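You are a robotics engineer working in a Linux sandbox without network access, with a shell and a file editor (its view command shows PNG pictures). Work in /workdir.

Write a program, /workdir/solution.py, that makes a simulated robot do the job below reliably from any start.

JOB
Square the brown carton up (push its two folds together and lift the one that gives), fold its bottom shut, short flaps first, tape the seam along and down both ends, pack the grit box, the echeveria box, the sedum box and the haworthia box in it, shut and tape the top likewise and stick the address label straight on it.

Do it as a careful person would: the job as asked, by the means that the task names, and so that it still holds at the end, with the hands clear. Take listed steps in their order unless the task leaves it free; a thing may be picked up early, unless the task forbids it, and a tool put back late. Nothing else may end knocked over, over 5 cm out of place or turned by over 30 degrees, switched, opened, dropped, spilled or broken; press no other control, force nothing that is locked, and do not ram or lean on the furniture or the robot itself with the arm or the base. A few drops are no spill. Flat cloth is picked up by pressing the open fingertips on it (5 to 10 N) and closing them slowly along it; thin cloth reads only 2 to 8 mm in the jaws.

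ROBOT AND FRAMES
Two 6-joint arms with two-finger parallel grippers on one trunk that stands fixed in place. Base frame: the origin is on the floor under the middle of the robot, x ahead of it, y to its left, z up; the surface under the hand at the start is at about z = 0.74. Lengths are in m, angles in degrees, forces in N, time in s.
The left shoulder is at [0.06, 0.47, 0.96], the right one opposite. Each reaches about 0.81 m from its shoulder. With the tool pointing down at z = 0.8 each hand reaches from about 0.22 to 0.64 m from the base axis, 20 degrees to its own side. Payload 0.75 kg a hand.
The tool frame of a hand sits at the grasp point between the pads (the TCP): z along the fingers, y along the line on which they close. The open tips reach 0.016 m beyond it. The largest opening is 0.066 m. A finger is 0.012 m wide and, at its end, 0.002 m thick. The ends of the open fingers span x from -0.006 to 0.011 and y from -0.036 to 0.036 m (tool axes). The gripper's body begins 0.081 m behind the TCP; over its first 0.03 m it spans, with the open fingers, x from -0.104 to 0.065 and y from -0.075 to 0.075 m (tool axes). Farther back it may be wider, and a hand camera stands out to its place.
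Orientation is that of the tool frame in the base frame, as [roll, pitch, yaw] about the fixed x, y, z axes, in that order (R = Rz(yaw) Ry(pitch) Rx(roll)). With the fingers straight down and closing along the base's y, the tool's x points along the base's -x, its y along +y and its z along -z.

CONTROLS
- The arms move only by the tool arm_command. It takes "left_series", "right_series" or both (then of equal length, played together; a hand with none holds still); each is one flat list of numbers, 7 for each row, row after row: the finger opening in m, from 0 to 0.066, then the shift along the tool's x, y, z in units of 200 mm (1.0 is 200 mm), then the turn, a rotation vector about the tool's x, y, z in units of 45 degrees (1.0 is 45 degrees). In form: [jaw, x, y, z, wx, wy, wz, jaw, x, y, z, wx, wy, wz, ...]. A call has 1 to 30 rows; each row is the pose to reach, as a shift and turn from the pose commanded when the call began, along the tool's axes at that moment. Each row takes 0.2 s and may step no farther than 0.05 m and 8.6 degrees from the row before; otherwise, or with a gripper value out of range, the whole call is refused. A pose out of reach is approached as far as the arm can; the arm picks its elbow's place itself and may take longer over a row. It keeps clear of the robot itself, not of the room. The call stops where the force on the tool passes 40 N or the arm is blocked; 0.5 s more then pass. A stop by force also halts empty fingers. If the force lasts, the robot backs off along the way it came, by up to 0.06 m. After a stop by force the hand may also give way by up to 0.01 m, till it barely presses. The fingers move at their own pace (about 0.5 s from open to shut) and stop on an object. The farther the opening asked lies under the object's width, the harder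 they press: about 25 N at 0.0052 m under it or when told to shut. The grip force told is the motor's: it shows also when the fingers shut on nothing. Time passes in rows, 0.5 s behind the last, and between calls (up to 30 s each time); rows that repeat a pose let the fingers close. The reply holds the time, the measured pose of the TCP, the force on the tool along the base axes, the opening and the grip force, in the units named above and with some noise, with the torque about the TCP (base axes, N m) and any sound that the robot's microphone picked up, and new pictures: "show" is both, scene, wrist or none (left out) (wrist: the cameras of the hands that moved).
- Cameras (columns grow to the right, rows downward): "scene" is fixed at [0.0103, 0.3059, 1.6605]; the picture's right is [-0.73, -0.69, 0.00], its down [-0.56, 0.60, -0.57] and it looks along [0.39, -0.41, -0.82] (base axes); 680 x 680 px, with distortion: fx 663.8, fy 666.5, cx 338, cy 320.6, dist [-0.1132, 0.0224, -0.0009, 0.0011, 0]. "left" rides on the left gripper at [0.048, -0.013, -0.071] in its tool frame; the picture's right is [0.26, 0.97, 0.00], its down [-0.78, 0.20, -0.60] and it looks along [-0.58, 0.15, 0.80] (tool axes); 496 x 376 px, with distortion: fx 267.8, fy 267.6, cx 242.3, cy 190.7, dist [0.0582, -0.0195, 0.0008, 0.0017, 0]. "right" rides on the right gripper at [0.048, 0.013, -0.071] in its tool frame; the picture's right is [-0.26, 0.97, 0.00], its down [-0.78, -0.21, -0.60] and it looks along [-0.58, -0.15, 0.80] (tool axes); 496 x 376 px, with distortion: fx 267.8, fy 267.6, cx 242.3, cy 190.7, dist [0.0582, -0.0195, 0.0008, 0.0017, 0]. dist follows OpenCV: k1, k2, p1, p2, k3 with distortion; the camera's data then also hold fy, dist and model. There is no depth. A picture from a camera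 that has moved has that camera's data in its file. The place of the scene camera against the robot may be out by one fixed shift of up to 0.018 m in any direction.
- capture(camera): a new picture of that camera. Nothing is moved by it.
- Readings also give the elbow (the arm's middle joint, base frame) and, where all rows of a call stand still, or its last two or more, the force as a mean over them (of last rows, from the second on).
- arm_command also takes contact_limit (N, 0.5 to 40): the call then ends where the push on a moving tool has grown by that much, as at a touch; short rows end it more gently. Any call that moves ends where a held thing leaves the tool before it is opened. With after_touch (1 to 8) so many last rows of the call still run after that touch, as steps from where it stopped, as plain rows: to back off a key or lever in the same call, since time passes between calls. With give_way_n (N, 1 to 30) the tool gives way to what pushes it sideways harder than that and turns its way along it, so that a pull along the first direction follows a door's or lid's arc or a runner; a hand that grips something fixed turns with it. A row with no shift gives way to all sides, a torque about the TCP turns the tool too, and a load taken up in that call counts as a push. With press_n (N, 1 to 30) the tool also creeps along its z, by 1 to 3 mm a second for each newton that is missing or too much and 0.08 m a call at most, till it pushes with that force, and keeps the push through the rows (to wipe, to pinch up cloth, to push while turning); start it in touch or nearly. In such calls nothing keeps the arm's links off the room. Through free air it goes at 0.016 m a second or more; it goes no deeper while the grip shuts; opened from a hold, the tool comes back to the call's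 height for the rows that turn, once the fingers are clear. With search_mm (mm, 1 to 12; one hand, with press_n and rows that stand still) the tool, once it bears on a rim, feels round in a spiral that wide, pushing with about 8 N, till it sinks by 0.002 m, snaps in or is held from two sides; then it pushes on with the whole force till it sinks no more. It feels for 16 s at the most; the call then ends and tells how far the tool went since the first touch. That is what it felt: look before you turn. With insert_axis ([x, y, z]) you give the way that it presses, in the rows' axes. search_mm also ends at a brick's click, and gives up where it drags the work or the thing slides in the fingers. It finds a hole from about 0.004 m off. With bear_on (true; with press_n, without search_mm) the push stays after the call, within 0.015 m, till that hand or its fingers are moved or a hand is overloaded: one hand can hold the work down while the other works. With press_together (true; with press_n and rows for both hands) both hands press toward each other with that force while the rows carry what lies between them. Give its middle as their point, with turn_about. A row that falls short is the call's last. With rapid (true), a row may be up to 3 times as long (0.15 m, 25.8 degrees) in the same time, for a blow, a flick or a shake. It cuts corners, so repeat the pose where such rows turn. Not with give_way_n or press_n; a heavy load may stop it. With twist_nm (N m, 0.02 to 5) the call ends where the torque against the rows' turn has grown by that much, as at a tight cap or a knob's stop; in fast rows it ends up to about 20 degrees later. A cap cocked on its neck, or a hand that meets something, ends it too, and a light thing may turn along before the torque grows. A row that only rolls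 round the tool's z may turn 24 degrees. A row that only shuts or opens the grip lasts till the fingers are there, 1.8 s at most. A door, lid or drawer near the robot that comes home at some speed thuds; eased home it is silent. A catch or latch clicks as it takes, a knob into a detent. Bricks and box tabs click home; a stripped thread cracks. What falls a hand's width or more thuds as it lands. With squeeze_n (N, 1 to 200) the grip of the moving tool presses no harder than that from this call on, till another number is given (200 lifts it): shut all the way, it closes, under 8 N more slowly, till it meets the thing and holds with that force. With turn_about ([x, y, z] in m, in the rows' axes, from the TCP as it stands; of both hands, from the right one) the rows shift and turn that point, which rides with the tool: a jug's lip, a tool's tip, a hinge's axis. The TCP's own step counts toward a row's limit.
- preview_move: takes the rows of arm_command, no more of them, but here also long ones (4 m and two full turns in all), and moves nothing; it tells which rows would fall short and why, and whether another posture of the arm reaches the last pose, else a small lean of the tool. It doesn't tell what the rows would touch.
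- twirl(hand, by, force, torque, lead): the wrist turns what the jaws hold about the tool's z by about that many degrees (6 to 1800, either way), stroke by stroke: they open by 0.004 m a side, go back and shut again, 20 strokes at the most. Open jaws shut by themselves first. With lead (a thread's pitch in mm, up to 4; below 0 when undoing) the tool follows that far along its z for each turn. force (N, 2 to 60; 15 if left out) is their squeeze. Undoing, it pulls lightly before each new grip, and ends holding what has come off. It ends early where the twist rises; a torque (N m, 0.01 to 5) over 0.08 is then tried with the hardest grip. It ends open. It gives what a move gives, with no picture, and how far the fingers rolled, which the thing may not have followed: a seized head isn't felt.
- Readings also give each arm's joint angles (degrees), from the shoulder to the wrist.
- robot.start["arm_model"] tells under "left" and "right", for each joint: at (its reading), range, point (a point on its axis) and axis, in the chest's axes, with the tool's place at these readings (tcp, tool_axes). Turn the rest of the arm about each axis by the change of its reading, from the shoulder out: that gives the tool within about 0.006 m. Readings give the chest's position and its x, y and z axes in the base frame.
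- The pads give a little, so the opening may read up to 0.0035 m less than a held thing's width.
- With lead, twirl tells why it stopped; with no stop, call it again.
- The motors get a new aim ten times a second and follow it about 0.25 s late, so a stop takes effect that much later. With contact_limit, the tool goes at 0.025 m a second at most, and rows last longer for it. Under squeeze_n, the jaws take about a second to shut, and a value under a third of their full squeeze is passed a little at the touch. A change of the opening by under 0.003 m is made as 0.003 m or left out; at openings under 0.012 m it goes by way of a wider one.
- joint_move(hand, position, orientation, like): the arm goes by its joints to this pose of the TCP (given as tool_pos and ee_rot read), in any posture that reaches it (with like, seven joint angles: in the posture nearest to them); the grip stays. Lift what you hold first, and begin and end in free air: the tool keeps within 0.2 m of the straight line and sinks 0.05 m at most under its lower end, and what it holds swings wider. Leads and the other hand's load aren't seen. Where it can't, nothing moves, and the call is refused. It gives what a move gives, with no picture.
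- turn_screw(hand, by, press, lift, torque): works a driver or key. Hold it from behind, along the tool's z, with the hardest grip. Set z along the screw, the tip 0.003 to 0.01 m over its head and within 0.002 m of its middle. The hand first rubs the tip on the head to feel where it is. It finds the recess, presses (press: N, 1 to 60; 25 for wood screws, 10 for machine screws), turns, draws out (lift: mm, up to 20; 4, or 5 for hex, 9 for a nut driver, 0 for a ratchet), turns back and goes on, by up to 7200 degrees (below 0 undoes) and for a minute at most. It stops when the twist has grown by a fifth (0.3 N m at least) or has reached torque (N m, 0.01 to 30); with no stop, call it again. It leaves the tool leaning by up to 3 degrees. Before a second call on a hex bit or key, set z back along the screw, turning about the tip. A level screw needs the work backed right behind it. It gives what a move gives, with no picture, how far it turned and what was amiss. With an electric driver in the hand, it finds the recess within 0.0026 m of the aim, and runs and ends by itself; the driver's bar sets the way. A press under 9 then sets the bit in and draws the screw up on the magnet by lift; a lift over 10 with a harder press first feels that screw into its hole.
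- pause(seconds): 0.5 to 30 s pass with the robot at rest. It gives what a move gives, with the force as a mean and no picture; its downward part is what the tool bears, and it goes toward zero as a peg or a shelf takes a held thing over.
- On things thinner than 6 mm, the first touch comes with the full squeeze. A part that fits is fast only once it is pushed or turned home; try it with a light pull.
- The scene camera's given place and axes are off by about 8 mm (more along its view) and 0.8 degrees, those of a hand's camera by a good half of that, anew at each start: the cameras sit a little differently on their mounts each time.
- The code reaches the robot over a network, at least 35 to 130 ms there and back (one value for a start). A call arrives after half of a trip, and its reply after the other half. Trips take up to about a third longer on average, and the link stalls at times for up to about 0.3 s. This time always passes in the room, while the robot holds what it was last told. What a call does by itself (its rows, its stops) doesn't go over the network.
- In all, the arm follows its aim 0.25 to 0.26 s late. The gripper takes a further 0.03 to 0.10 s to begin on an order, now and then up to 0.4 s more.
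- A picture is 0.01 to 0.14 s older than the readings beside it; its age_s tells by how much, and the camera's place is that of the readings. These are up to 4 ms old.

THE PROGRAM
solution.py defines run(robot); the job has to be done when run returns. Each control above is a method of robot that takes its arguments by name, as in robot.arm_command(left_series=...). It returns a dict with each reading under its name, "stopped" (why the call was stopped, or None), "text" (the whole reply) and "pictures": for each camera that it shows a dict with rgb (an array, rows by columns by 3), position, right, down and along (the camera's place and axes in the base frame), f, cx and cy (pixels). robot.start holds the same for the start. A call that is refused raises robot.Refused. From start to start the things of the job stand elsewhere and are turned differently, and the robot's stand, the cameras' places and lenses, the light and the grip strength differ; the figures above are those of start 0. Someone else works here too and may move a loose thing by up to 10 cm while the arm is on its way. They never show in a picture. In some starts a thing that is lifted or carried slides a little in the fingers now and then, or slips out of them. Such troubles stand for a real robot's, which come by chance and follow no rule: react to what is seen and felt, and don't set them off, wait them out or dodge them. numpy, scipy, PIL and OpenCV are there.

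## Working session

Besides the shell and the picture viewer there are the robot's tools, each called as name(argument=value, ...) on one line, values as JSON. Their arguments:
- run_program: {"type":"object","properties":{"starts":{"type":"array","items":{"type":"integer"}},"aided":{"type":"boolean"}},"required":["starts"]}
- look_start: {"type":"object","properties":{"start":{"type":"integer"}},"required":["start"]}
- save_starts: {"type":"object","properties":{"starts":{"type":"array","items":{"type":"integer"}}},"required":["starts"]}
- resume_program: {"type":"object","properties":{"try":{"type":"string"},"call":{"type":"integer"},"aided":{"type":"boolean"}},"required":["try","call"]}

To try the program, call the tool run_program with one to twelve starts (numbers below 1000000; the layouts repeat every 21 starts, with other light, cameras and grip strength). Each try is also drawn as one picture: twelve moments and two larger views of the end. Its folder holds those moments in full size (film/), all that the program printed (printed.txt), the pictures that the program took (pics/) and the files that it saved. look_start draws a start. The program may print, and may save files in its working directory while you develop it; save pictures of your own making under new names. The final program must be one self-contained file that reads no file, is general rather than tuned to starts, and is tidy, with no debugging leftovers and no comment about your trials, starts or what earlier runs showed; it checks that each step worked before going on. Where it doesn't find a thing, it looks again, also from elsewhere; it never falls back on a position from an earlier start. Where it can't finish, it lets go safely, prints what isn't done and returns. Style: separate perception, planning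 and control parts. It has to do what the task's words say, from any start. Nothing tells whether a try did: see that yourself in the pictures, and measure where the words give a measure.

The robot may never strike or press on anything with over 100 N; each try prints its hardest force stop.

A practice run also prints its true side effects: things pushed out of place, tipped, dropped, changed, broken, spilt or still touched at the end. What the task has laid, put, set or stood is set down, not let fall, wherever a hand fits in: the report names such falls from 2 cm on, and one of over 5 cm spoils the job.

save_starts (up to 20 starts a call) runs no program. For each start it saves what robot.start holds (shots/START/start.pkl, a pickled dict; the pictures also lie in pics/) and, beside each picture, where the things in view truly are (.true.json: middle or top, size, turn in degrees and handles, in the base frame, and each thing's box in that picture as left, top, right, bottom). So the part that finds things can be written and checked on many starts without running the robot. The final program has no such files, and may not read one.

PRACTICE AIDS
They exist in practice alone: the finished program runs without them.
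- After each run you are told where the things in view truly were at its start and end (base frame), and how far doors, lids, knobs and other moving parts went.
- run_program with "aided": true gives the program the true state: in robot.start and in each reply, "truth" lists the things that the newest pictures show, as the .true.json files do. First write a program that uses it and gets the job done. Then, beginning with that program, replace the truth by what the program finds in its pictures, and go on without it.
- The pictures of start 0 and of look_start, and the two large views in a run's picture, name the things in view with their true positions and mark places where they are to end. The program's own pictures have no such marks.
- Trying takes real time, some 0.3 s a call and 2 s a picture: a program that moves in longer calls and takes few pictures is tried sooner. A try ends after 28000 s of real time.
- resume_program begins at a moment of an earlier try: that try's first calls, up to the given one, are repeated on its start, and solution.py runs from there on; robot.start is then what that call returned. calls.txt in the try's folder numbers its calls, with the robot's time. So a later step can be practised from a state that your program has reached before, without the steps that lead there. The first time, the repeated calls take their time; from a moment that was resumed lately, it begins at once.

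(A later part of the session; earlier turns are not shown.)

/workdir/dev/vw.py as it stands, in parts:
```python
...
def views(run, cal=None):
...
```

```bash
cd /workdir; cat src/4_control.py
```

```text
# ----------------------------------------------------------------------------
# Control
# ----------------------------------------------------------------------------

STIFFNESS = np.radians(vec(80, 215, 215, 55, 105, 26))
FRICTION_LAG = vec(0.2, 0.52, 0.35, 0.12, 0.11, 0.2)
SAG = vec(0, 0.17, 0.13, 0.7, 0.45, 0.9)
ROW_TIME = 0.2


def joint_torques(hand, q, force, point):
    axes, points = joint_axes(hand, q)
    return (axes * np.cross(point - points, force)).sum(1)


def gravity_torques(hand, q):
    _, R, elbow, wrist = forward(hand, q)
    links = ((7.8, 0.3 * SHOULDER[hand] + 0.7 * elbow, 2), (7.2, 0.4 * elbow + 0.6 * wrist, 4),
             (7.8, wrist + R @ vec(-0.012, 0, 0.085), 6))
    return sum(joint_torques(hand, q, -weight * UP, centre) * (np.arange(6) < joints)
               for weight, centre, joints in links)


@dataclass
class Load:
    """What a hand holds, in the tool's axes."""
    weight: float = 0.0
    centre: np.ndarray = field(default_factory=lambda: np.zeros(3))
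    point: np.ndarray = field(default_factory=lambda: vec(0, 0, TIP))      # where it pushes
    outline: np.ndarray = field(default_factory=lambda: np.zeros((0, 3)))


@dataclass
class ArmState:
    goal: Goal          # where the tool truly is to be
    q: np.ndarray       # the true joint angles for that
    sent: Goal          # the pose that the robot was last told
    drift: np.ndarray   # which way each joint last moved, from -1 to 1


class Arms:
    """Moves the arms to true poses, making up for offsets, sag, friction and softness."""

    def __init__(self, robot, calibration):
        self.robot, self.calibration = robot, calibration
        self.reading = dict(robot.start)
        self.load = {hand: Load() for hand in HANDS}
        self.settled = True
        self.state = {}
        for hand in HANDS:
            self.state[hand] = ArmState(None, None, self.read_pose(hand, OPEN), np.zeros(6))
            self.rest_here(hand)

    def call(self, name, **arguments):
        reply = getattr(self.robot, name)(**arguments)
        self.reading.update(reply)
        self.settled = name in ("pause", "capture")
        return reply

    def read_joints(self, hand):
        return np.delete(np.array(self.reading[hand + "_joint angles"], float), 2)

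    def read_pose(self, hand, jaw=None):
        R = Rotation.from_euler("xyz", self.reading[hand + "_ee_rot"], degrees=True).as_matrix()
        return Goal(np.array(self.reading[hand + "_tool_pos"], float), R, jaw)

    def joints(self, hand):
        return self.read_joints(hand) + self.calibration.offsets(hand)

    def pose(self, hand):
        """Where the tool truly is."""
        return Goal(*forward(hand, self.joints(hand))[:2], self.state[hand].sent.jaw)

    def goal(self, hand):
        return self.state[hand].goal

    def opening(self, hand):
        return self.reading[hand + "_grip_width"]

    def force(self, hand):
        return np.array(self.reading[hand + "_force"], float)

    def rest_here(self, hand):
        self.state[hand].goal, self.state[hand].q = self.pose(hand), self.joints(hand)

    def view(self, name):
        """A new picture, placed by the calibration and with the arms marked in it."""
        if not self.settled:
            self.pause(0.5)
        picture = self.call("capture", camera=name)["pictures"][name]
        view = View(name, picture, None if name == "scene" else self.read_joints(name))
        self.calibration.place(view)
        hide_robot(view, {h: self.joints(h) for h in HANDS}, {h: self.opening(h) for h in HANDS})
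        return view

    def pause(self, seconds):
        self.call("pause", seconds=seconds)

    def order(self, hand, q, goal, drift):
        """The joint angles to ask for, so that the joints come to q."""
        tcp, R = forward(hand, q)[:2]
        load = self.load[hand]
        torque = (joint_torques(hand, q, goal.push, tcp + R @ load.point)
                  + joint_axes(hand, q)[0] @ goal.twist
                  + joint_torques(hand, q, load.weight * UP, tcp + R @ load.centre))
        return (q - self.calibration.offsets(hand) - SAG * gravity_torques(hand, q)
                + FRICTION_LAG * drift + torque / STIFFNESS)

    def swing(self, hand, q):
        """Go to these joint angles through free air; False if the arm has not come to them."""
        state = self.state[hand]
        drift = np.clip(state.drift + (q - state.q) / FRICTION_LAG, -1, 1)
        goal = Goal(*forward(hand, q)[:2], state.sent.jaw)
        asked = self.order(hand, q, goal, drift)
        p, R = forward(hand, asked)[:2]
        try:
            reply = self.call("joint_move", hand=hand, position=p.tolist(),
                              orientation=Rotation.from_matrix(R).as_euler("xyz", True).tolist(),
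                              like=np.insert(asked, 2, 0).tolist())
        except self.robot.Refused:
            return False
        self.state[hand] = ArmState(goal, q, Goal(p, R, goal.jaw), drift)
        if reply["stopped"]:
            self.halted(hand)
            raise Failure(f"the {hand} arm was stopped on its way")
        if np.abs(self.joints(hand) - q).max() > 8:
            self.rest_here(hand)
            return False
        return True

    def halted(self, hand):
        self.state[hand].sent = self.read_pose(hand, self.state[hand].sent.jaw)
        self.rest_here(hand)

    def spheres(self, hand, q=None):
        return body_spheres(hand, self.state[hand].q if q is None else q, self.opening(hand),
                            self.load[hand].outline)

    def travel(self, hand, q, blocks):
        """Go to these joint angles, round the blocks and the other arm."""
        room = Room(blocks, self.spheres(OTHER[hand]))
        for stride in (0.6, 0.4, 0.25, 0.15):
            start = self.state[hand].q
            legs = find_way(start, q, lambda q: room.gap(*self.spheres(hand, q)))
            if legs is None:
                break
            if all(self.swing(hand, stop) for a, b in zip([start] + legs, legs)
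                   for stop in stops_between(a, b, stride)):
                return
        raise Failure(f"the {hand} arm finds no free way")

    def move(self, speed=0.15, spin=35, hold=1, options=None, **ways):
        """Lead the hands through their goals, together."""
        ways = {hand: way if isinstance(way, list) else [way] for hand, way in ways.items()}
        goals = {hand: [self.goal(hand)] for hand in ways}
        for k in range(max(map(len, ways.values()))):
            legs = {hand: (goals[hand][-1], way[min(k, len(way) - 1)])
                    for hand, way in ways.items()}
            count = max(steps_between(a, b, speed * ROW_TIME, spin * ROW_TIME)
                        for a, b in legs.values())
            for hand, (a, b) in legs.items():
                goals[hand] += between(a, b if b.jaw is not None else replace(b, jaw=a.jaw), count)
        states = {hand: self.states_for(hand, way[1:] + way[-1:] * hold)
                  for hand, way in goals.items()}
        rows = self.rows_for(states)
        size = math.ceil(len(rows) / math.ceil(len(rows) / 30))
        for k in range(0, len(rows), size):
            self.play(rows[k:k + size], options or {})

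    def states_for(self, hand, goals):
        states = [self.state[hand]]
        for goal in goals:
            last = states[-1]
            q = inverse_near(hand, goal.p, goal.R, last.q)
            if joint_margin(q) < -4:
                raise Failure(f"the {hand} arm cannot reach {np.round(goal.p, 3)}")
            drift = np.clip(last.drift + (q - last.q) / FRICTION_LAG, -1, 1)
            asked = np.clip(self.order(hand, q, goal, drift), JOINT_LOW + 1, JOINT_HIGH - 1)
            states.append(ArmState(goal, q, Goal(*forward(hand, asked)[:2], goal.jaw), drift))
        return states

    @staticmethod
    def rows_for(states):
        """One state of each moving arm a row; steps that are too long are divided."""
        rows = []
        for k in range(1, len(next(iter(states.values())))):
            count = max(steps_between(s[k - 1].sent, s[k].sent, 0.047, 8.2)
                        for s in states.values())
            parts = {hand: between(s[k - 1].sent, s[k].sent, count) for hand, s in states.items()}
            rows += [{hand: replace(states[hand][k], sent=parts[hand][i]) for hand in states}
                     for i in range(count)]
        return rows

    def play(self, rows, options):
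        arguments = dict(options)
        for hand in rows[0]:
            start = self.state[hand].sent
            arguments[hand + "_series"] = [
                float(value) for sent in (row[hand].sent for row in rows)
                for value in (sent.jaw, *((sent.p - start.p) @ start.R / 0.2),
                              *(turn_of(start.R.T @ sent.R) / 45))]
        reply = self.call("arm_command", **arguments)
        finished = not reply["stopped"] and not any("out of reach" in key for key in reply)
        for hand, state in rows[-1].items():
            self.state[hand] = state
            if not finished:
                self.halted(hand)
        if not finished:
            raise Failure(f"a move was stopped: {reply['stopped'] or 'out of reach'}")

    def perform(self, legs):
        for leg in legs:
            self.move(**leg)

    def give(self, hand, direction):
        """How far the fingertips yield for each newton along a direction."""
        state = self.state[hand]
        levers = joint_torques(hand, state.q, direction, state.goal.tip)
        return math.radians(levers @ (levers / STIFFNESS))

    def lag(self, hand):
        return self.goal(hand).tip - self.pose(hand).tip

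    def lead(self, most, speed=0.05, **ways):
        """Go from goal to goal, pushing harder or less hard, by up to `most`, as the lag shows."""
        extra = dict.fromkeys(ways, 0.0)
        for goals in zip(*ways.values()):
            pushing = {hand: unit(goal.push) for hand, goal in zip(ways, goals) if goal.push.any()}
            self.move(speed, hold=0, **{
                hand: replace(goal, push=goal.push + extra[hand] * pushing.get(hand, 0))
                for hand, goal in zip(ways, goals)})
            for hand, along in pushing.items():
                more = 0.7 * (self.lag(hand) @ along) / self.give(hand, along)
                extra[hand] = np.clip(extra[hand] + np.clip(more, -2, 3), -3, most)

    def easiest(self, hand, ways):
        """The way that the arm follows best from its present posture."""
        state = self.state[hand]
        return max(ways, key=lambda way: ease(follow(hand, densified([state.goal] + way), state.q)))

    def shift(self, hand, shift, **how):
        self.move(**{hand: self.goal(hand).shifted(shift)}, **how)

    def grip(self, hand, jaw, squeeze=200, rows=3):
        self.move(**{hand: replace(self.goal(hand), jaw=jaw)}, hold=rows,
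                  options={"squeeze_n": squeeze})
        return self.opening(hand)
```

```bash
cd /workdir; cat src/5_job.py
```

```text
# ----------------------------------------------------------------------------
# The job
# ----------------------------------------------------------------------------

class Worker:
    """Moving about, looking, and keeping track of the things."""

    def __init__(self, robot):
        self.arms = Arms(robot, Calibration())
        self.scene = Scene()

    @property
    def things(self):
        return self.scene.things

    @property
    def carton(self):
        return self.scene.carton

    @property
    def rim(self):
        return self.scene.carton.rim

    def set_flaps(self, angles):
        self.scene.carton = self.carton.with_flaps(angles)

    def blocks(self, *without):
        unknown = [] if self.scene.table else [Block(vec(0.5, 0, 0.78), np.eye(3), vec(0.6, 1.6, 0.08))]
        return [BOARD] + unknown + self.scene.blocks(*without)

    def reach(self, hand, way, *without):
        """Bring the hand to the start of the way, in the posture that follows it best."""
        q, comfort = best_posture(hand, way)
        if comfort < -9:
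            raise Failure(f"the {hand} arm cannot follow its way from {np.round(way[0].p, 2)}")
        if way[0].jaw != self.arms.goal(hand).jaw:
            self.arms.grip(hand, way[0].jaw, rows=1)
        other = self.arms.spheres(OTHER[hand])
        if Room([], other).gap(*self.arms.spheres(hand, q), table=False) < 0.01:
            self.park(OTHER[hand])
        self.arms.travel(hand, q, self.blocks(*without))

    def park(self, *hands):
        for hand in hands or HANDS:
            if np.abs(self.arms.state[hand].q - PARKED[hand]).max() > 5:
                self.arms.travel(hand, PARKED[hand], self.blocks())

    def look_at(self, target, hands=HANDS):
        """Views of a place from the hands and from the scene camera."""
        for hand in hands:
            self.reach(hand, [best_viewpoint(hand, target, Room(self.blocks()))])
        return [self.arms.view(name) for name in (*hands, "scene")]

    def overview(self, turn=0):
        """Views of the whole table."""
        views = []
        for hand, x, y, azimuth, dip, distance in OVERVIEWS:
            self.park(OTHER[hand])
            goal = viewpoint(vec(x, y, TABLE), azimuth + turn, dip, distance)
            if merit(hand, [goal], Room(self.blocks())) > 0:
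                self.reach(hand, [goal])
                views.append(self.arms.view(hand))
        self.park()
        return views + [self.arms.view("scene")]

    def survey(self):
        """Calibrate the arms and the cameras, and find everything."""
        arms, scene = self.arms, self.scene
        self.park()
        views = [arms.view("scene")]
        for hand in HANDS:
            for q in SURVEY[hand]:
                arms.travel(hand, vec(*q), self.blocks())
                views.append(arms.view(hand))
            self.park(hand)
        arms.calibration.solve(views)
        for hand in HANDS:
            arms.rest_here(hand)
        views += self.overview()
        scene.table = find_table(views)
        for name in ("flat", "gun", "label", *reversed(BOX_SIZES)):
            if not scene.find(name, views):
                self.search(name)

    def search(self, name):
        """Look for a thing round its last place, and then all over the table."""
        if name in self.things:
            views = self.look_at(self.things[name].centre)
            if self.scene.find(name, self.scene.uncluttered(views), 0.13):
                return
        for turn in (0, 25, -25):
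            if self.scene.find(name, self.scene.uncluttered(self.overview(turn))):
                return
        raise Failure(f"the {name} cannot be found")

    def see_carton(self, *free_flaps):
        for hands in (HANDS, HANDS[::-1]):
            views = self.look_at(vec(*self.carton.pose[:2], TABLE + 0.1), hands)
            carton, sureness = find_carton(views, self.carton, free_flaps)
            if sureness > 1:
                self.scene.carton = carton
                self.scene.update(views)
                return views
        raise Failure("the carton cannot be found")

    def approach(self, hand, name, way):
        """Bring the hand to the way's start and look at the thing from there.
        False if the thing is no longer where the way was planned for."""
        self.reach(hand, way)
        planned, views = self.things[name], self.scene.uncluttered([self.arms.view(hand)])
        seen, sureness = self.scene.refit(name, views)
        if sureness > 1 and is_near(pose_of(seen), pose_of(planned), 0.012, 10):
            self.things[name] = seen
            return True
        self.search(name)
        if not is_near(pose_of(self.things[name]), pose_of(planned), 0.008, 6):
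            return False
        self.reach(hand, way)
        return True

    def holds(self, hand, width):
        return width - 0.006 < self.arms.opening(hand) < OPEN - 0.004

    def let_go(self, hand, *way, jaw=OPEN):
        self.arms.grip(hand, jaw)
        self.arms.load[hand] = Load()
        self.arms.move(**{hand: [replace(goal, jaw=jaw) for goal in way]}, speed=0.1)


class BoxSteps(Worker):
    """Putting boxes aside and packing them."""

    def boxes(self):
        return [name for name in BOX_SIZES if name in self.things]

    def take_box(self, hand, name, grasp):
        """Lift the box; False if it was not where it had been, or did not stay in the fingers."""
        arms = self.arms
        self.park(OTHER[hand])
        if not self.approach(hand, name, grasp.way(self.things[name])):
            return False
        box = self.things[name]
        way = grasp.way(box)
        arms.move(**{hand: way}, speed=0.08)
        if arms.grip(hand, 0.0, BOX_SQUEEZE, 6) > box.size[1] - 0.008:
            held = grasp.held(box.size)
            arms.load[hand] = Load(1.2, held.centre, outline=held.lattice())
            arms.move(**{hand: replace(way[0], jaw=0.0)}, speed=0.08)
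            if self.holds(hand, box.size[1]):
                return True
        self.let_go(hand, way[0])
        self.search(name)
        return False

    def put_box(self, hand, name, way, jaw):
        """Set the held box down at the way's end; False if it was lost before."""
        arms, way = self.arms, [replace(goal, jaw=0.0) for goal in way]
        self.reach(hand, way, name)
        arms.move(**{hand: way[:-1]}, speed=0.1)
        arms.move(**{hand: way[-1].shifted(-0.002 * UP)}, speed=0.05)
        held = self.holds(hand, self.things[name].size[1])
        self.let_go(hand, *way[-2::-1], jaw=jaw)
        if not held:
            self.search(name)
        return held

    def transfer(self, name, spots, obstacles):
        """Take a box to the best of the rated spots; False if no hand can."""
        plan = best_transfer(self.things[name], spots, Room(obstacles))
        if plan is not None:
            hand, grasp, place = plan
            if (self.take_box(hand, name, grasp)
                    and self.put_box(hand, name, grasp.settled().way(place), OPEN)):
                self.things[name] = place
        return plan is not None

    def put_one_aside(self, area):
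        """Take one box out of the area, or from where the carton will bar it; False if none is there."""
        later = Carton("upright", pose_of(WORK_PLACE), 0, (0, -30, 0, -40)).plates()
        for name in self.boxes():
            box, others = self.things[name], self.blocks(name, "flat")
            if (clash(area, [box], 0.005)
                    or not any(rated_grasps(hand, box, MOVING_GRASPS, Room(others + later))
                               for hand in HANDS)):
                for barred in (others + area + later, self.blocks(name) + [box]):
                    if self.transfer(name, spare_spots(box, self.scene.table, Room(barred)),
                                     self.blocks(name)):
                        return True
        return False

    def pack_box(self, slot, name):
        for _ in range(6):
            box, others = self.things[name], self.blocks(name)
            grasps = rated_grasps("right", box, PACKING_GRASPS, Room(others))
            if grasps:
                grasp = grasps[0][1]
                way = packing_way(self.rim, slot, grasp.held(box.size))
                if (self.take_box("right", name, grasp)
                        and self.put_box("right", name, way, box.size[1] + 0.008)):
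                    del self.things[name]
                    return
            elif not (self.transfer(name, handover_spots(box.size, self.scene.table, Room(others)), others)
                      or self.transfer(name, spare_spots(box, self.scene.table, Room(others)), others)):
                break
        raise Failure(f"the {name} box could not be packed")

    def pack(self):
        for slot, name in enumerate(BOX_SIZES):
            if name in self.things:
                self.pack_box(slot, name)


class CartonSteps(BoxSteps):
    """Squaring, folding and turning the carton."""

    def begin(self, **ways):
        """Bring the hands to the starts of their ways, and see that the carton has stayed."""
        for hand, way in ways.items():
            self.reach(hand, way)
        seen, sureness = find_carton([self.arms.view(name) for name in (*ways, "scene")],
                                     self.carton, rigid=True)
        if sureness > 1 and not is_near(seen.pose, self.carton.pose, 0.02, 8):
            raise Failure("the carton has moved")

    def place_flat(self):
        """Clear the table's middle and draw the flat carton there."""
        for _ in range(12):
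            flat = self.things["flat"]
            place = squaring_place(flat, gun_blocks(self.things["gun"]) + [feeder_of(self.things["label"])],
                                   [self.things[name] for name in self.boxes()])
            if place is None:
                break
            if self.put_one_aside([squaring_lane(place), *slide_track(flat, place), *WORK_AREA]):
                continue
            if place is flat:
                return
            legs = sliding_legs(flat, place)
            self.park("left")
            self.reach("right", goals_of(legs, "right"))
            if self.flat_has_stayed():
                self.arms.perform(legs)
                self.things["flat"] = place
            self.search("flat")
        raise Failure("there is no room to square the carton")

    def flat_has_stayed(self):
        seen, sureness = self.scene.refit("flat", [self.arms.view(name) for name in (*HANDS, "scene")])
        return sureness < 1 or is_near(pose_of(seen), pose_of(self.things["flat"]), 0.012, 5)

    def open_flat(self, jaw, force):
        """Push the folds together and lift the right one upright, if it gives."""
        arms = self.arms
        self.place_flat()
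        base = lower_wall(self.things["flat"])
        legs = pushing_legs(base, jaw)
        self.reach("left", goals_of(legs, "left"))
        self.reach("right", goals_of(legs, "right") + overbending_way(base, 20, 140))
        if not self.flat_has_stayed():
            self.search("flat")
            return
        arms.perform(legs)
        tips = [(arms.pose(hand).tip - base.centre) @ base.R for hand in HANDS]
        base = replace(base, centre=base.at((tips[0][0] + tips[1][0] - WIDTH) / 2, 0, 0))
        span = norm(tips[1] - tips[0])
        if span > FLAT[0] - 0.008:
            arms.move(**lifting_leg(base, jaw, (5, 6, 6.5, 7, 12, 20, 28), force))
        shortening = span - norm(arms.pose("right").tip - arms.pose("left").tip)
        if 0.006 < shortening < 0.035:
            arms.move(**lifting_leg(base, jaw, (34, 40, 48, 55, 60, 70, 78, 84, 90)))
            del self.things["flat"]
            self.scene.carton = Carton("lying", pose_of(base))
        else:
            arms.move(left=fold_stop(base, 0, jaw), right=fold_pusher(base, 0.27, 0.012, 0), speed=0.03)
            arms.move(right=[fold_pusher(base, 0.285, z, 0) for z in (0.012, 0.09)], speed=0.06)
        arms.move(left=[fold_stop(base, 0, jaw).shifted(base.way(-back, 0, rise))
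                        for back, rise in ((0.012, 0.002), (0.02, 0.015), (0.1, 0.12))], speed=0.08)
        self.park("left")
        if self.carton is None:
            self.search("flat")
        else:
            self.overbend(base, overbending_way(base, 100, 140))

    def overbend(self, base, way):
        arms = self.arms
        arms.move(right=way, speed=0.03)
        arms.pause(12)
        off = fold_lifter(base, 85).shifted(0.01 * UP)
        arms.move(right=way[-2::-1] + [off, off.shifted(base.way(0.04, 0, 0.05))], speed=0.04)
        self.see_carton()

    def square(self):
        for jaw, force in ((0.0037, 15), (0.003, 20), (0.0045, 20), (0.0037, 22)):
            if self.carton is None:
                self.open_flat(jaw, force)

    def stand(self):
        arms = self.arms
        enter, carry, leave = standing_ways(self.rim, WORK_PLACE)
        self.park("left")
        self.begin(right=enter + carry + leave)
        arms.move(right=enter[1:], speed=0.08)
        arms.grip("right", 0.0)
        arms.move(right=carry[:-1], speed=0.08, spin=25)
        arms.move(right=carry[-1], speed=0.03)
        arms.grip("right", 0.03)
        arms.move(right=leave, speed=0.1)
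        self.scene.carton = Carton("bottom up", pose_of(WORK_PLACE), self.carton.skew)
        self.see_carton()

    def fold_short_flaps(self):
        arms, upright = self.arms, self.carton.stance == "upright"
        ways = {hand: short_flap_way(self.rim, hand, 126 if upright else 135) for hand in HANDS}
        self.begin(**ways)
        arms.move(**{hand: ways[hand][1] for hand in HANDS})
        arms.move(**{hand: ways[hand][2:-3] for hand in HANDS}, speed=0.06)
        arms.pause(10)
        arms.move(**{hand: ways[hand][-3:] for hand in HANDS}, speed=0.06)
        self.set_flaps({RIGHT: 75, LEFT: 75})
        self.see_carton(*((FAR, NEAR) if upright else ()))

    def fold_long_flaps(self):
        """Ends with the left hand holding both flaps down."""
        arms, rim, flaps = self.arms, self.rim, self.carton.flaps
        wedge, near = wedge_way(rim), near_flap_way(rim, flaps[NEAR])
        enter = [flap_pinch(rim, flaps[FAR], 0.05, back) for back in (0.07, 0)]
        fold = [flap_pinch(rim, angle, 0.0) for angle in np.linspace(flaps[FAR], 39, 5)]
        further = [flap_pinch(rim, angle, 0.0) for angle in (52, 65)]
        self.begin(left=enter + fold + further, right=wedge)
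        arms.move(left=enter, speed=0.06)
        arms.move(right=wedge, speed=0.06)
        arms.grip("left", 0.0)
        arms.move(left=fold, speed=0.04, spin=20)
        arms.move(right=wedge[::-1], speed=0.08)
        arms.move(left=further, speed=0.04, spin=20)
        self.set_flaps({FAR: 65})
        arms.travel("right", best_posture("right", near)[0], self.blocks())
        arms.move(right=near[1])
        arms.move(right=near[2:-1], left=[against(further[-1], goal) for goal in near[2:-1]], speed=0.05)
        arms.move(left=flap_pinch(rim, 42, 0.0), spin=20)
        arms.grip("left", 0.02)
        arms.move(left=flap_pinch(rim, 42, 0.02, 0.07), speed=0.06)
        self.set_flaps({FAR: 40, NEAR: 90})
        press = seam_press_way(rim)
        arms.grip("left", OPEN, rows=1)
        arms.travel("left", best_posture("left", press + steady_way(rim))[0], self.blocks())
        arms.move(left=press, speed=0.08)
        arms.move(right=near[-1])
        self.set_flaps(dict.fromkeys(range(4), 90))

    def turn_over(self):
        ways = turning_ways(self.rim, WORK_PLACE)
        self.begin(**{hand: [goal for way in ways.values() for goal in way[hand]] for hand in HANDS})
        for name, way in ways.items():
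            self.arms.move(**way, speed=0.025 if name in ("clamp", "down") else 0.07, spin=30)
        self.scene.carton = Carton("upright", pose_of(WORK_PLACE))
        self.see_carton()

    def spread_flaps(self):
        arms = self.arms
        ways = {hand: spreading_way(self.rim, hand) for hand in HANDS}
        self.begin(**ways)
        arms.move(**{hand: ways[hand][1] for hand in HANDS}, speed=0.08)
        arms.lead(6, **{hand: ways[hand][2:-2] for hand in HANDS})
        arms.pause(5)
        arms.move(**{hand: ways[hand][-2:] for hand in HANDS}, speed=0.06)
        self.set_flaps({FAR: -25, NEAR: -40})
        self.see_carton(FAR, NEAR)


class SealingSteps(CartonSteps):
    """Taping and labelling."""

    def take_gun(self):
        arms = self.arms
        for _ in range(3):
            up, on = gun_lift(gun_grip(self.things["gun"]))
            if self.approach("right", "gun", up[::-1] + up + on):
                break
        self.gun_place = self.things.pop("gun")
        up, on = gun_lift(gun_grip(self.gun_place))
        arms.move(right=up[::-1], speed=0.08)
        arms.grip("right", 0.0, rows=5)
        self.hold_gun(gripped_gun())
        arms.move(right=[replace(goal, jaw=0.0) for goal in up], speed=0.04)
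        arms.move(right=on)
        self.see_held_gun()

    def hold_gun(self, held):
        self.held_gun = held
        self.arms.load["right"] = Load(3.8, held.at(0.03, 0, 0), held.at(*ROLLER))

    def see_held_gun(self):
        if not self.holds("right", 0.022):
            raise Failure("the tape gun has left the hand")
        held, sureness = find_held_gun(self.arms.view("right"), self.arms.pose("right"), self.held_gun)
        if sureness > 1:
            self.hold_gun(held)

    def roll(self, stretch, speed=0.04):
        self.arms.move(right=gun_way(self.held_gun, self.rim, *TAPING[stretch]), speed=speed, spin=20)

    def put_gun_back(self):
        arms, gun = self.arms, self.gun_place
        self.see_held_gun()
        up, on = gun_lift(carrying(self.held_gun, gun))
        arms.move(right=on[::-1] + up[:0:-1])
        arms.move(right=up[0], speed=0.02)
        self.let_go("right", *up[1:], jaw=0.045)
        self.things["gun"] = gun

    def tape(self):
        """Begins with the left hand holding the flaps down."""
        arms, pressed = self.arms, seam_press_way(self.rim)[-1]
        views = self.look_at(self.rim.at(0, 0, -0.03), ["right"]) + [arms.view("left")]
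        carton, sureness = find_carton(views, self.carton, rigid=True)
        if sureness > 1:
            self.scene.carton = carton
        steady = steady_way(self.rim)
        self.take_gun()
        self.roll("bring", 0.12)
        self.roll("start")
        arms.move(left=[pressed.shifted(0.02 * UP), pressed.shifted(self.rim.way(-0.02, 0.06, 0.03), jaw=0.0)]
                  + steady, speed=0.08)
        self.roll("finish")
        self.roll("cut")
        self.roll("leave", 0.1)
        arms.move(left=steady[::-1], speed=0.08)
        self.put_gun_back()
        self.see_carton(FAR, NEAR)

    def stick_label(self):
        arms, rim = self.arms, self.rim
        room = Room(self.blocks("label", "feeder", "carton"))
        ways = max((label_ways(self.things["label"], rim, roll) for roll in (-90, 90)),
                   key=lambda ways: merit("left", sum(ways.values(), []), room))
        self.park("right")
        self.reach("left", sum(ways.values(), []))
        arms.move(left=ways["enter"], speed=0.06)
        arms.grip("left", 0.0, rows=5)
        arms.move(left=ways["peel"], speed=0.04)
        arms.move(left=ways["bring"], speed=0.08)
        arms.move(left=ways["lay"], speed=0.03)
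        self.reach("right", [label_press(rim, 0.03, 0.03, rise=0.06), label_press(rim, -0.04, 0.03)])
        arms.move(right=[label_press(rim, 0.03, 0.03, rise=0.01), label_press(rim, 0.03, 0.03)], speed=0.05)
        arms.move(left=ways["leave"], speed=0.03)
        arms.move(right=[label_press(rim, x, 0.03, rise=rise) for x, rise in
                         ((0.03, 0.012), (0, 0.012), (0, 0), (0, 0.012), (-0.038, 0.012), (-0.038, 0),
                          (-0.038, 0.06))], speed=0.05)
        self.see_carton()


STEPS = ["survey", "square", "stand", "fold_short_flaps", "fold_long_flaps", "tape", "turn_over",
         "spread_flaps", "pack", "see_carton", "fold_short_flaps", "fold_long_flaps", "tape", "stick_label", "park"]


def run(robot):
    job = SealingSteps(robot)
    for step in STEPS:
        getattr(job, step)()
```

```bash
cd /workdir; cat dev/harness.py dev/dry.py dev/dry_more.py dev/st.py dev/vw.py go lg py tmp/e.py dev/crop.py
```

```text
import pickle as _pk, types as _ty, time as _time, sys as _sys, traceback as _tb
np.set_printoptions(precision=4, suppress=True, linewidth=170)
_G = globals()
class _P(_pk.Pickler):
    def persistent_id(s, o):
        if o is DEV.robot: return 'robot'
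        if isinstance(o, type) and _G.get(o.__name__) is o and o.__module__ == Goal.__module__: return 'cls:' + o.__name__
class _U(_pk.Unpickler):
    def persistent_load(s, k): return DEV.robot if k == 'robot' else _G[k[4:]]
DEV = _ty.SimpleNamespace(robot=None, n=0, truth={}, root=None, mem={}, views=[], stage='', dry=False, watch=True, depth=0, file=None)
def log(*a):
    if DEV.dry: return
    if DEV.file is None: DEV.file = open('log.txt', 'w', buffering=1)
    print(DEV.n, *a, file=DEV.file)
def dev_save():
    if DEV.dry: return
    with open('st.pkl', 'ab') as f:
        import io; b = io.BytesIO(); _P(b).dump((DEV.root, DEV.truth, DEV.mem)); _pk.dump((DEV.n, b.getvalue()), f)
def dev_load(robot, run, n):
    import glob, io
    DEV.robot = robot; DEV.n = n
    with open('/workdir/runs/%sst.pkl' % run if run.endswith('/') else glob.glob('/workdir/runs/%s*/st.pkl' % run)[0], 'rb') as f:
        while True:
            k, b = _pk.load(f)
            if k == n: break
    DEV.root, DEV.truth, DEV.mem = _U(io.BytesIO(b)).load()
    return DEV.root
def dev_new(robot):
    DEV.robot = robot; dev_note(robot.start); j = DEV.root = JOB(robot)
    for k in ('pictures', 'truth'): j.arms.reading.pop(k, None)
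    return j
def dev_note(r):
    for t in r.get('truth') or []:
        k = t['name'].replace('brown carton ', ''); old = DEV.truth.get(k)
        if old and 'centre' in t and 'now' not in t and 'centre' in old and norm(vec(*t['centre']) - old['centre']) > 0.012 and DEV.root is not None:
            d = min(norm(DEV.root.arms.pose(h).p - old['centre']) for h in HANDS)
            if k != 'red tape gun' or 'gun' in DEV.root.things: log('   MOVED', k, old['centre'], old.get('yaw'), '->', t['centre'], t.get('yaw'), 'tilt', t.get('tilt'), 'since', old['n'], 'hand %.2f' % d)
        DEV.truth[k] = dict(t, n=DEV.n)
_call, _view, _move, _lead = Arms.call, Arms.view, Arms.move, Arms.lead
def _dev_call(self, name, **kw):
    if DEV.root is not None: dev_save()
    try: r = _call(self, name, **kw)
    except Exception as e: log('   REFUSED', name, str(e)[:200]); raise
    DEV.n += 1; dev_note(r); self.reading.pop('pictures', None); self.reading.pop('truth', None); DEV.last = r
    odd = {k: x for k, x in r.items() if k not in ('text', 'truth', 'pictures', 'time', 'taken') and x is not None and not k.startswith(('left_', 'right_', 'chest', 'left joints', 'right joints', 'stops so', 'stopped in'))}
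    if odd: log('   ODD', name, str(odd)[:200])
    return r
def _dev_view(self, name, tag='', quick=False):
    settled = self.settled
    if quick: self.settled = True
    v = _view(self, name); picture = DEV.last['pictures'][name]
    if quick: self.settled = settled
    DEV.views.append(dict(n=DEV.n, stage=DEV.stage, tag=tag or _sys._getframe(1).f_code.co_name, quick=quick, name=name, told=v.told, K=v.K, dist=picture['dist'], read={h: self.read_joints(h) for h in HANDS}, jaw={h: self.opening(h) for h in HANDS}, truth=dict(DEV.truth), sum=int(np.asarray(picture['rgb']).astype(np.int64).sum())))
    return v
def tube():
    t = DEV.truth; L, R_ = vec(*t['left wall']['centre']), vec(*t['right wall']['centre'])
    X = unit(R_ - L); Z = -vec(*t['left wall']['axis']); Z = unit(Z - X * (Z @ X))
    return (L + R_) / 2, np.column_stack([X, np.cross(Z, X), Z])
def flaps(which=''):
    return ' '.join('%s=%d%s' % (''.join(w[0] for w in k.split()), round(t['now']), '' if DEV.n - t.get('n', 0) < 4 else '?') for k, t in sorted(DEV.truth.items()) if 'now' in t and (which in k or k == 'left wall'))
def mm(v): return '[%s]' % ' '.join('%d' % round(1000 * x) for x in v)
def true_text():
    try: c, K = tube()
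    except KeyError: return ''
    j = DEV.root; top = j.carton is not None and j.carton.stance == 'upright'
    return '| %s %.0f Z%s %s' % (mm(c), heading(K[:, 0]), '[%.1f %.1f %.1f]' % tuple(K[:, 2]), flaps('top' if top else 'bottom'))
def true_gun(a):
    g = DEV.truth['red tape gun']; P = a.pose('right'); c, h = ((vec(*x) - P.p) @ P.R for x in (g['centre'], g['handles'][0]))
    u = unit(c - h); z = unit(np.cross(u, vec(0, -1, 0))); T = np.column_stack([u, np.cross(z, u), z]) @ rz(-10.3)
    return Block(c, T, GUN), DEV.n - g['n'] < 2
def tell(a, tag, hands):
    if DEV.dry: return
    if DEV.watch: a.view('scene', tag, True)
    log(tag, *['%s e%s F%s w%.0f' % (h[0].upper(), mm(a.pose(h).p - a.goal(h).p), mm(a.force(h) / 1000), 1000 * a.opening(h)) for h in hands], true_text())
def _wrap(f):
    def g(self, *a, **k):
        fr = _sys._getframe(1); small = fr.f_code.co_name == 'grip' and fr.f_back.f_code.co_name == 'reach'
        while fr.f_code.co_name in ('grip', 'shift', 'perform'): fr = fr.f_back
        DEV.depth += 1
        try: return f(self, *a, **k)
        finally:
            DEV.depth -= 1
            if not DEV.depth and not small: tell(self, fr.f_code.co_name, [h for h in HANDS if h in k])
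    return g
Arms.call, Arms.view, Arms.move, Arms.lead = _dev_call, _dev_view, _wrap(_move), _wrap(_lead)
def _spy(name, text):
    f = _G[name]
    def g(*a, **k):
        t = _time.time(); r = f(*a, **k)
        if not DEV.dry: log('  ', name, text(r, *a), '%.1fs' % (_time.time() - t))
        return r
    _G[name] = g
def _pose(p): return '%s %.1f' % (mm(p[:2]), p[2])
_spy('find_carton', lambda r, *a: '%s skew %.0f flaps %s sure %.2f %s' % (_pose(r[0].pose), r[0].skew, np.round(r[0].flaps), r[1], true_text()))
def _gun_text(r, *a):
    s = 'roller %s was %s sure %.2f' % (mm(r[0].at(*ROLLER)), mm(a[2].at(*ROLLER)), r[1])
    if 'red tape gun' in DEV.truth: b, fresh = true_gun(DEV.root.arms); s += ' true %s %s' % (mm(b.at(*ROLLER)), fresh)
    return s
_spy('find_held_gun', _gun_text)
_spy('best_transfer', lambda r, *a: r and '%s %s to %s' % (r[0], r[1], _pose(pose_of(r[2]))))
_spy('squaring_place', lambda r, *a: r and '%s -> %s' % (_pose(pose_of(lower_wall(a[0]))), _pose(pose_of(lower_wall(r)))))
TRUE = dict({k: k + ' box' for k in BOX_SIZES}, gun='red tape gun', label='address label')
_search = Scene.search
def _dev_search(self, name, views, poses):
    b, s = _search(self, name, views, poses); t = DEV.truth.get(TRUE.get(name))
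    e = 'err %s %.0f' % (mm(b.centre[:2] - t['centre'][:2]), wrap(b.yaw - t['yaw'], 180)) if t else ''
    log('   see', name, _sys._getframe(1).f_code.co_name, _sys._getframe(2).f_code.co_name, len(views), _pose(pose_of(b)), 'sure %.2f' % s, e)
    return b, s
Scene.search = _dev_search
def stage(j, name, *args):
    DEV.stage = name; log('==', name, 't=%.0f' % j.arms.reading['time']); return getattr(j, name)(*args)
def run(robot):
    t = _time.time()
    try: trial(robot)
    except Exception as e:
        if DEV.dry: raise
        log(_tb.format_exc()); print('FAILED in', DEV.stage, repr(e)[:150])
    finally:
        if DEV.root is not None:
            dev_save(); print('end at call', DEV.n, 'real %.0f s' % (_time.time() - t))
            if not DEV.dry: _pk.dump((DEV.root.arms.calibration.x, DEV.views), open('views.pkl', 'wb'))
JOB = SealingSteps
def dev_resume(robot, *runs):
    """find the saved state that matches robot.start among these runs (prefixes)"""
    import glob, io
    DEV.robot = robot
    if DEV.dry: return dev_load(robot, *DRY)
    best = None
    for f in [f for r in runs for f in glob.glob('/workdir/runs/%s*/calls.txt' % r)]:
        for line in open(f):
            w = line.split()
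            if len(w) > 2 and w[0].isdigit() and abs(float(w[1]) - robot.start['time']) < 0.35:
                try: j = dev_load(robot, f.split('/')[-2] + '/', int(w[0]))
                except (EOFError, IndexError): continue
                d = sum(np.abs(np.array(j.arms.reading[h + '_joint angles']) - robot.start[h + '_joint angles']).max() for h in HANDS) + abs(j.arms.reading['time'] - robot.start['time'])
                if best is None or d <= best[0]: best = d, f.split('/')[-2] + '/', int(w[0])
    j = dev_load(robot, *best[1:]); log('resumed', best); return j
"""run solution.py against an ideal mock robot (catches errors and reach failures)"""
import sys; sys.path.insert(0, '/workdir/dev')
import runpy, os, sys, pickle, numpy as np, io, contextlib
from scipy.spatial.transform import Rotation
os.makedirs('/tmp/dry', exist_ok=True); os.chdir('/tmp/dry')
G = runpy.run_path('/workdir/solution.py'); G = G['run'].__globals__
START = pickle.load(open('/workdir/shots/13/start.pkl', 'rb'))
class Mock:
    class Refused(Exception): pass
    start = START; width = 0.0
    def arms(s):
        r = G['DEV'].root; return getattr(r, 'arms', r)
    def out(s, h, p, R, jaw, near):
        q = G['inverse_near'](h, p, R, near)
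        if q is None: print('   MOCK: out of reach', h, p); q = near
        return {h + '_tool_pos': list(p), h + '_ee_rot': list(Rotation.from_matrix(R).as_euler('xyz', True)), h + '_joint angles': list(np.insert(q, 2, 0)), h + '_grip_width': jaw or s.width}
    def arm_command(s, **k):
        r = {'stopped': None}; a = s.arms()
        if 'squeeze_n' in k: s.width = 0.0465 if k['squeeze_n'] < 100 else 0.021
        for h in ('left', 'right'):
            if h + '_series' in k:
                rows = np.reshape(k[h + '_series'], (-1, 7)); st = a.state[h].sent; q = a.read_joints(h); assert len(rows) <= 30
                for row in rows:
                    p, R = st.p + st.R @ row[1:4] * 0.2, st.R @ G['turned'](row[4:] * 45); o = s.out(h, p, R, row[0], q); q = np.delete(o[h + '_joint angles'], 2)
                r.update(o)
        s.check(r)
        return r
    def check(s, r):
        a = s.arms(); q = {h: np.delete(r.get(h + '_joint angles', a.reading[h + '_joint angles']), 2) + a.calibration.offsets(h) for h in ('left', 'right')}
        L, R = (G['body_spheres'](h, q[h], a.state[h].sent.jaw) for h in q); g = (G['cdist'](L[0], R[0]) - L[1][:, None] - R[1]).min()
        if g < 0.03: print('   MOCK: arms %.0f mm apart after call' % (g * 1000), G['DEV'].n + 1)
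    def joint_move(s, hand, position, orientation, like):
        return dict(s.out(hand, np.array(position), Rotation.from_euler('xyz', orientation, True).as_matrix(), s.arms().opening(hand), np.delete(like, 2)), stopped=None)
    def capture(s, camera): return {'pictures': START['pictures'], 'stopped': None}
    def pause(s, seconds): return {'stopped': None}
G['DEV'].dry = True; G['Calibration'].solve = lambda *a: None
Block, vec = G['Block'], G['vec']
TH = {k: Block(*b) for k, b in pickle.load(open('/workdir/tmp/gauged.pkl', 'rb'))[int(sys.argv[1]) if sys.argv[1:] else 13].items()}
G['find_table'] = lambda v: Block(vec(0.6, -0.2, 0.24), np.eye(3), vec(0.7, 1.3, 1))
def find(s, name, views, reach=None): s.things.setdefault(name, TH[name]); return True
G['Scene'].find = find; G['Scene'].refit = lambda s, name, views: (s.things[name], 2); G['Scene'].update = lambda *a: None
G['find_carton'] = lambda v, c, *a, **k: (c, 2); G['find_held_gun'] = lambda v, t, h: (h, 2)
exec(open('/workdir/dev/dry_more.py').read())
G['run'](Mock()); print('dry run ok, calls up to', G['DEV'].n)


_pose0 = G['Arms'].pose
G['Arms'].pose = lambda s, h: s.state[h].goal or _pose0(s, h)
"""offline: load a saved state.  from st import *; j = load('036', 124)"""
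import sys, pickle, types; sys.path.insert(0, '/workdir/dev')
import build as _b
exec(compile(_b.source() + open('/workdir/dev/harness.py').read(), 'all_src', 'exec'))
DEV.dry = True
def load(run, n): return dev_load(types.SimpleNamespace(), run, n)
"""load the views of a run: V = views('042') -> list of View with .meta, calibrated"""
from st import *
import glob, pickle
def views(run, cal=None):
    d = glob.glob('/workdir/runs/%s*' % run)[0]; x, M = pickle.load(open(d + '/views.pkl', 'rb'))
    F = sorted(glob.glob(d + '/pics/*.png'), key=lambda f: int(f.split('/')[-1].split('_')[0])); ims = {}
    for f in F:
        im = cv2.imread(f)[..., ::-1].copy(); ims.setdefault(int(im.astype(np.int64).sum()), (im, f))
    C = Calibration(); C.x = x if cal is None else cal; out = []
    for m in M:
        if m['sum'] not in ims: continue
        K = m['K']; pic = dict(rgb=ims[m['sum']][0], position=m['told'][0], right=m['told'][1][0], down=m['told'][1][1], along=m['told'][1][2], f=K[0, 0], fy=K[1, 1], cx=K[0, 2], cy=K[1, 2], dist=m['dist'])
        v = View(m['name'], pic, None if m['name'] == 'scene' else m['read'][m['name']]); C.place(v)
        v.meta = m; v.file = ims[m['sum']][1]; v.q = {h: m['read'][h] + C.offsets(h) for h in HANDS}; hide_robot(v, v.q, m['jaw']); out.append(v)
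    return out
def sheet(ims, cols, name='/workdir/tmp/m.png'):
    H = max(i.shape[0] for i in ims); W = max(i.shape[1] for i in ims); M = np.zeros(((len(ims) + cols - 1) // cols * H, cols * W, 3), np.uint8)
    for k, im in enumerate(ims): M[k // cols * H:k // cols * H + im.shape[0], k % cols * W:k % cols * W + im.shape[1]] = im
    cv2.imwrite(name, M[..., ::-1])
def canvas(v, s=1.0, box=None):
    x0, y0, x1, y1 = box or (0, 0, v.rgb.shape[1], v.rgb.shape[0])
    im = cv2.resize(v.rgb[y0:y1, x0:x1], None, fx=s, fy=s, interpolation=cv2.INTER_CUBIC if s >= 1 else cv2.INTER_AREA)
    return im, lambda P: ((v.project(P) - (x0, y0) + 0.5) * s - 0.5)
def dots(im, px, col, r=1):
    for p in np.reshape(px, (-1, 2)):
        if np.abs(p).max() < 5000: cv2.circle(im, (int(p[0] * 8), int(p[1] * 8)), int(r * 8), col, -1, cv2.LINE_AA, 3)
#!/bin/sh
cd /workdir && python3 dev/build.py dev/harness.py tmp/e.py && python3 dev/dry.py $1 2>&1 | tail -${2:-8}
#!/bin/sh
# lg RUN [from] [to] : compact log
awk -v a=${2:-0} -v b=${3:-99999} '($1+0>=a && $1+0<=b) || !/^[0-9]/' /workdir/runs/$1*/log.txt | grep -v "^  \|^Trace" | sed -E 's/ Z\[-?0\.0 -?0\.0 -?1\.0\]//; s/ [0-9.]+s$//; s/(b|f|l|r)(b|t)f=/\1/g; s/ +/ /g; s/fold_//; s/_flaps//' | cut -c1-170
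#!/bin/sh
PYTHONPATH=/workdir/dev:$PYTHONPATH exec python3 "$@"
DRY = ('061_start10/', 353)
def trial(robot):
    j = dev_resume(robot, '061')
    for s in STEPS[5:]: stage(j, s)
import sys, cv2, numpy as np, glob
# usage: crop.py run cols scale x0 y0 x1 y1 index...   (index: position in the sorted picture list; crop applies to scene pictures)
run, cols, sc = sys.argv[1], int(sys.argv[2]), float(sys.argv[3]); x0, y0, x1, y1 = map(int, sys.argv[4:8])
F = sorted(glob.glob('/workdir/runs/%s*/pics/*.png' % run), key=lambda f: int(f.split('/')[-1].split('_')[0])); ims = []
for i in (map(int, sys.argv[8:]) if sys.argv[8:] else range(len(F))):
    im = cv2.imread(F[i]); W, H = int((x1 - x0) * sc), int((y1 - y0) * sc)
    if 'scene' in F[i]: im = cv2.resize(im[y0:y1, x0:x1], (W, H), interpolation=cv2.INTER_CUBIC)
    else: k = min(W / im.shape[1], H / im.shape[0]); im = cv2.resize(im, None, fx=k, fy=k, interpolation=cv2.INTER_AREA if k < 1 else cv2.INTER_CUBIC)[:H, :W]
    cv2.putText(im, '%d %s' % (i, F[i].split('/')[-1][:-4]), (4, 14), 0, 0.45, (0, 255, 255), 1); ims.append(im)
H = max(i.shape[0] for i in ims); W = max(i.shape[1] for i in ims); M = np.zeros(((len(ims) + cols - 1) // cols * H, cols * W, 3), np.uint8)
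for k, im in enumerate(ims): M[k // cols * H:k // cols * H + im.shape[0], k % cols * W:k % cols * W + im.shape[1]] = im
cv2.imwrite('/workdir/tmp/m.png', M)
```

```bash
cd /workdir; ./lg 062 | head -60; cat > tmp/g1.py <<'E'
from vw import *
V = views('062')
for i, v in enumerate(V): print(i, v.meta['n'], v.name, v.meta['tag'], v.meta['quick'])
E
./py tmp/g1.py | tr '\n' ';'
```

```text
353 resumed (np.float64(0.19999999999998863), '061_start10/', 353)
353 == tape t=444
358 find_carton [413 -165] -46.9 skew 0 flaps [90 90 90 90] sure 1.02 | [408 -162 864] -47 b90 f90 l90 lw=92 r90
364 see gun refit approach 1 [597 -530] -1.5 sure 1.86 err [0 -4] -0
366 take_gun R e[-1 0 1] F[-3 1 3] w45 | [408 -162 864] -47 b90 f90 l90 lw=92 r90
368 take_gun R e[-1 -1 1] F[-5 1 1] w22 | [408 -162 864] -47 b90 f90 l90 lw=92 r90
370 take_gun R e[-2 -1 -5] F[3 -1 -9] w22 | [408 -162 864] -47 b90 f90 l90 lw=92 r90
372 MOVED brown carton [0.354, -0.217, 0.864] -47.0 -> [0.332, -0.22, 0.862] -51.0 tilt 89 since 371 hand 0.13
373 take_gun R e[-1 -1 0] F[0 -1 -7] w22 | [390 -170 863] -51 b90 f90 l90 lw=92 r90
375 find_held_gun roller [137 34 134] was [122 36 143] sure 2.01 true [125 30 149] True
378 roll R e[0 1 3] F[-9 2 -5] w22 | [390 -169 863] -51 b90 f90 l90 lw=92 r90
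382 roll R e[-2 3 4] F[0 2 2] w22 | [390 -168 863] -52 b90 f90 l90 lw=92 r90
384 tape L e[0 0 1] F[2 -1 19] w0 | [396 -163 864] -52 b90 f53 l90 lw=92 r90
386 ODD arm_command {'heard': 'rip'}
387 roll R e[10 -4 -1] F[-5 7 -2] w25 | [398 -163 864] -52 b90 f52 l90 lw=92 r90
388 MOVED brown carton [0.339, -0.213, 0.864] -52.0 -> [0.358, -0.23, 0.864] -47.0 tilt 90 since 387 hand 0.17
389 roll R e[0 1 0] F[-4 12 -3] w25 | [412 -175 864] -47 b90 f57 l90 lw=92 r90
390 ODD arm_command {'heard': 'snap'}
392 roll R e[-1 -2 1] F[-7 0 -8] w22 | [412 -175 864] -47 b90 f53 l90 lw=92 r90
394 tape L e[0 1 -5] F[0 1 -4] w0 | [403 -183 864] -47 b53 f53 l89 lw=92 r89
396 find_held_gun roller [142 31 152] was [137 34 134] sure 1.36 true [131 40 149] True
397 MOVED brown carton [0.35, -0.238, 0.864] -47.0 -> [0.444, -0.2, 0.864] -17.0 tilt 90 since 396 hand 0.20
400 put_gun_back R e[1 1 4] F[-4 1 2] w22 | [466 -129 864] -17 b57 f53 l87 lw=90 r88
402 put_gun_back R e[2 0 5] F[-3 0 1] w22 | [466 -129 864] -17 b57 f53 l87 lw=90 r88
404 let_go R e[3 0 6] F[0 0 0] w45 | [466 -130 864] -16 b57 f53 l87 lw=90 r88
406 let_go R e[-2 0 -3] F[2 0 -3] w45 | [466 -130 864] -16 b56 f53 l87 lw=90 r88
407 MOVED brown carton [0.444, -0.203, 0.864] -16.0 -> [0.428, -0.2, 0.864] -12.0 tilt 90 since 406 hand 0.16
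416 find_carton [448 -125] -13.3 skew -2 flaps [90. 52. 90. 50.] sure 1.23 | [444 -125 864] -12 b53 f53 l87 lw=90 r87
416 == turn_over t=562
420 Traceback (most recent call last):
<run_path>.Failure: the right arm cannot follow its way from [ 0.59 -0.17 0.9 ]

0 356 right look_at False;1 357 scene look_at False;2 358 left tape False;3 364 right approach False;4 366 scene take_gun True;5 368 scene take_gun True;6 370 scene take_gun True;7 373 scene take_gun True;8 375 right see_held_gun False;9 378 scene roll True;10 382 scene roll True;11 384 scene tape True;12 387 scene roll True;13 389 scene roll True;14 392 scene roll True;15 394 scene tape True;16 396 right see_held_gun False;17 400 scene put_gun_back True;18 402 scene put_gun_back True;19 404 scene let_go True;20 406 scene let_go True;21 414 left look_at False;22 415 right look_at False;23 416 scene look_at False;
```

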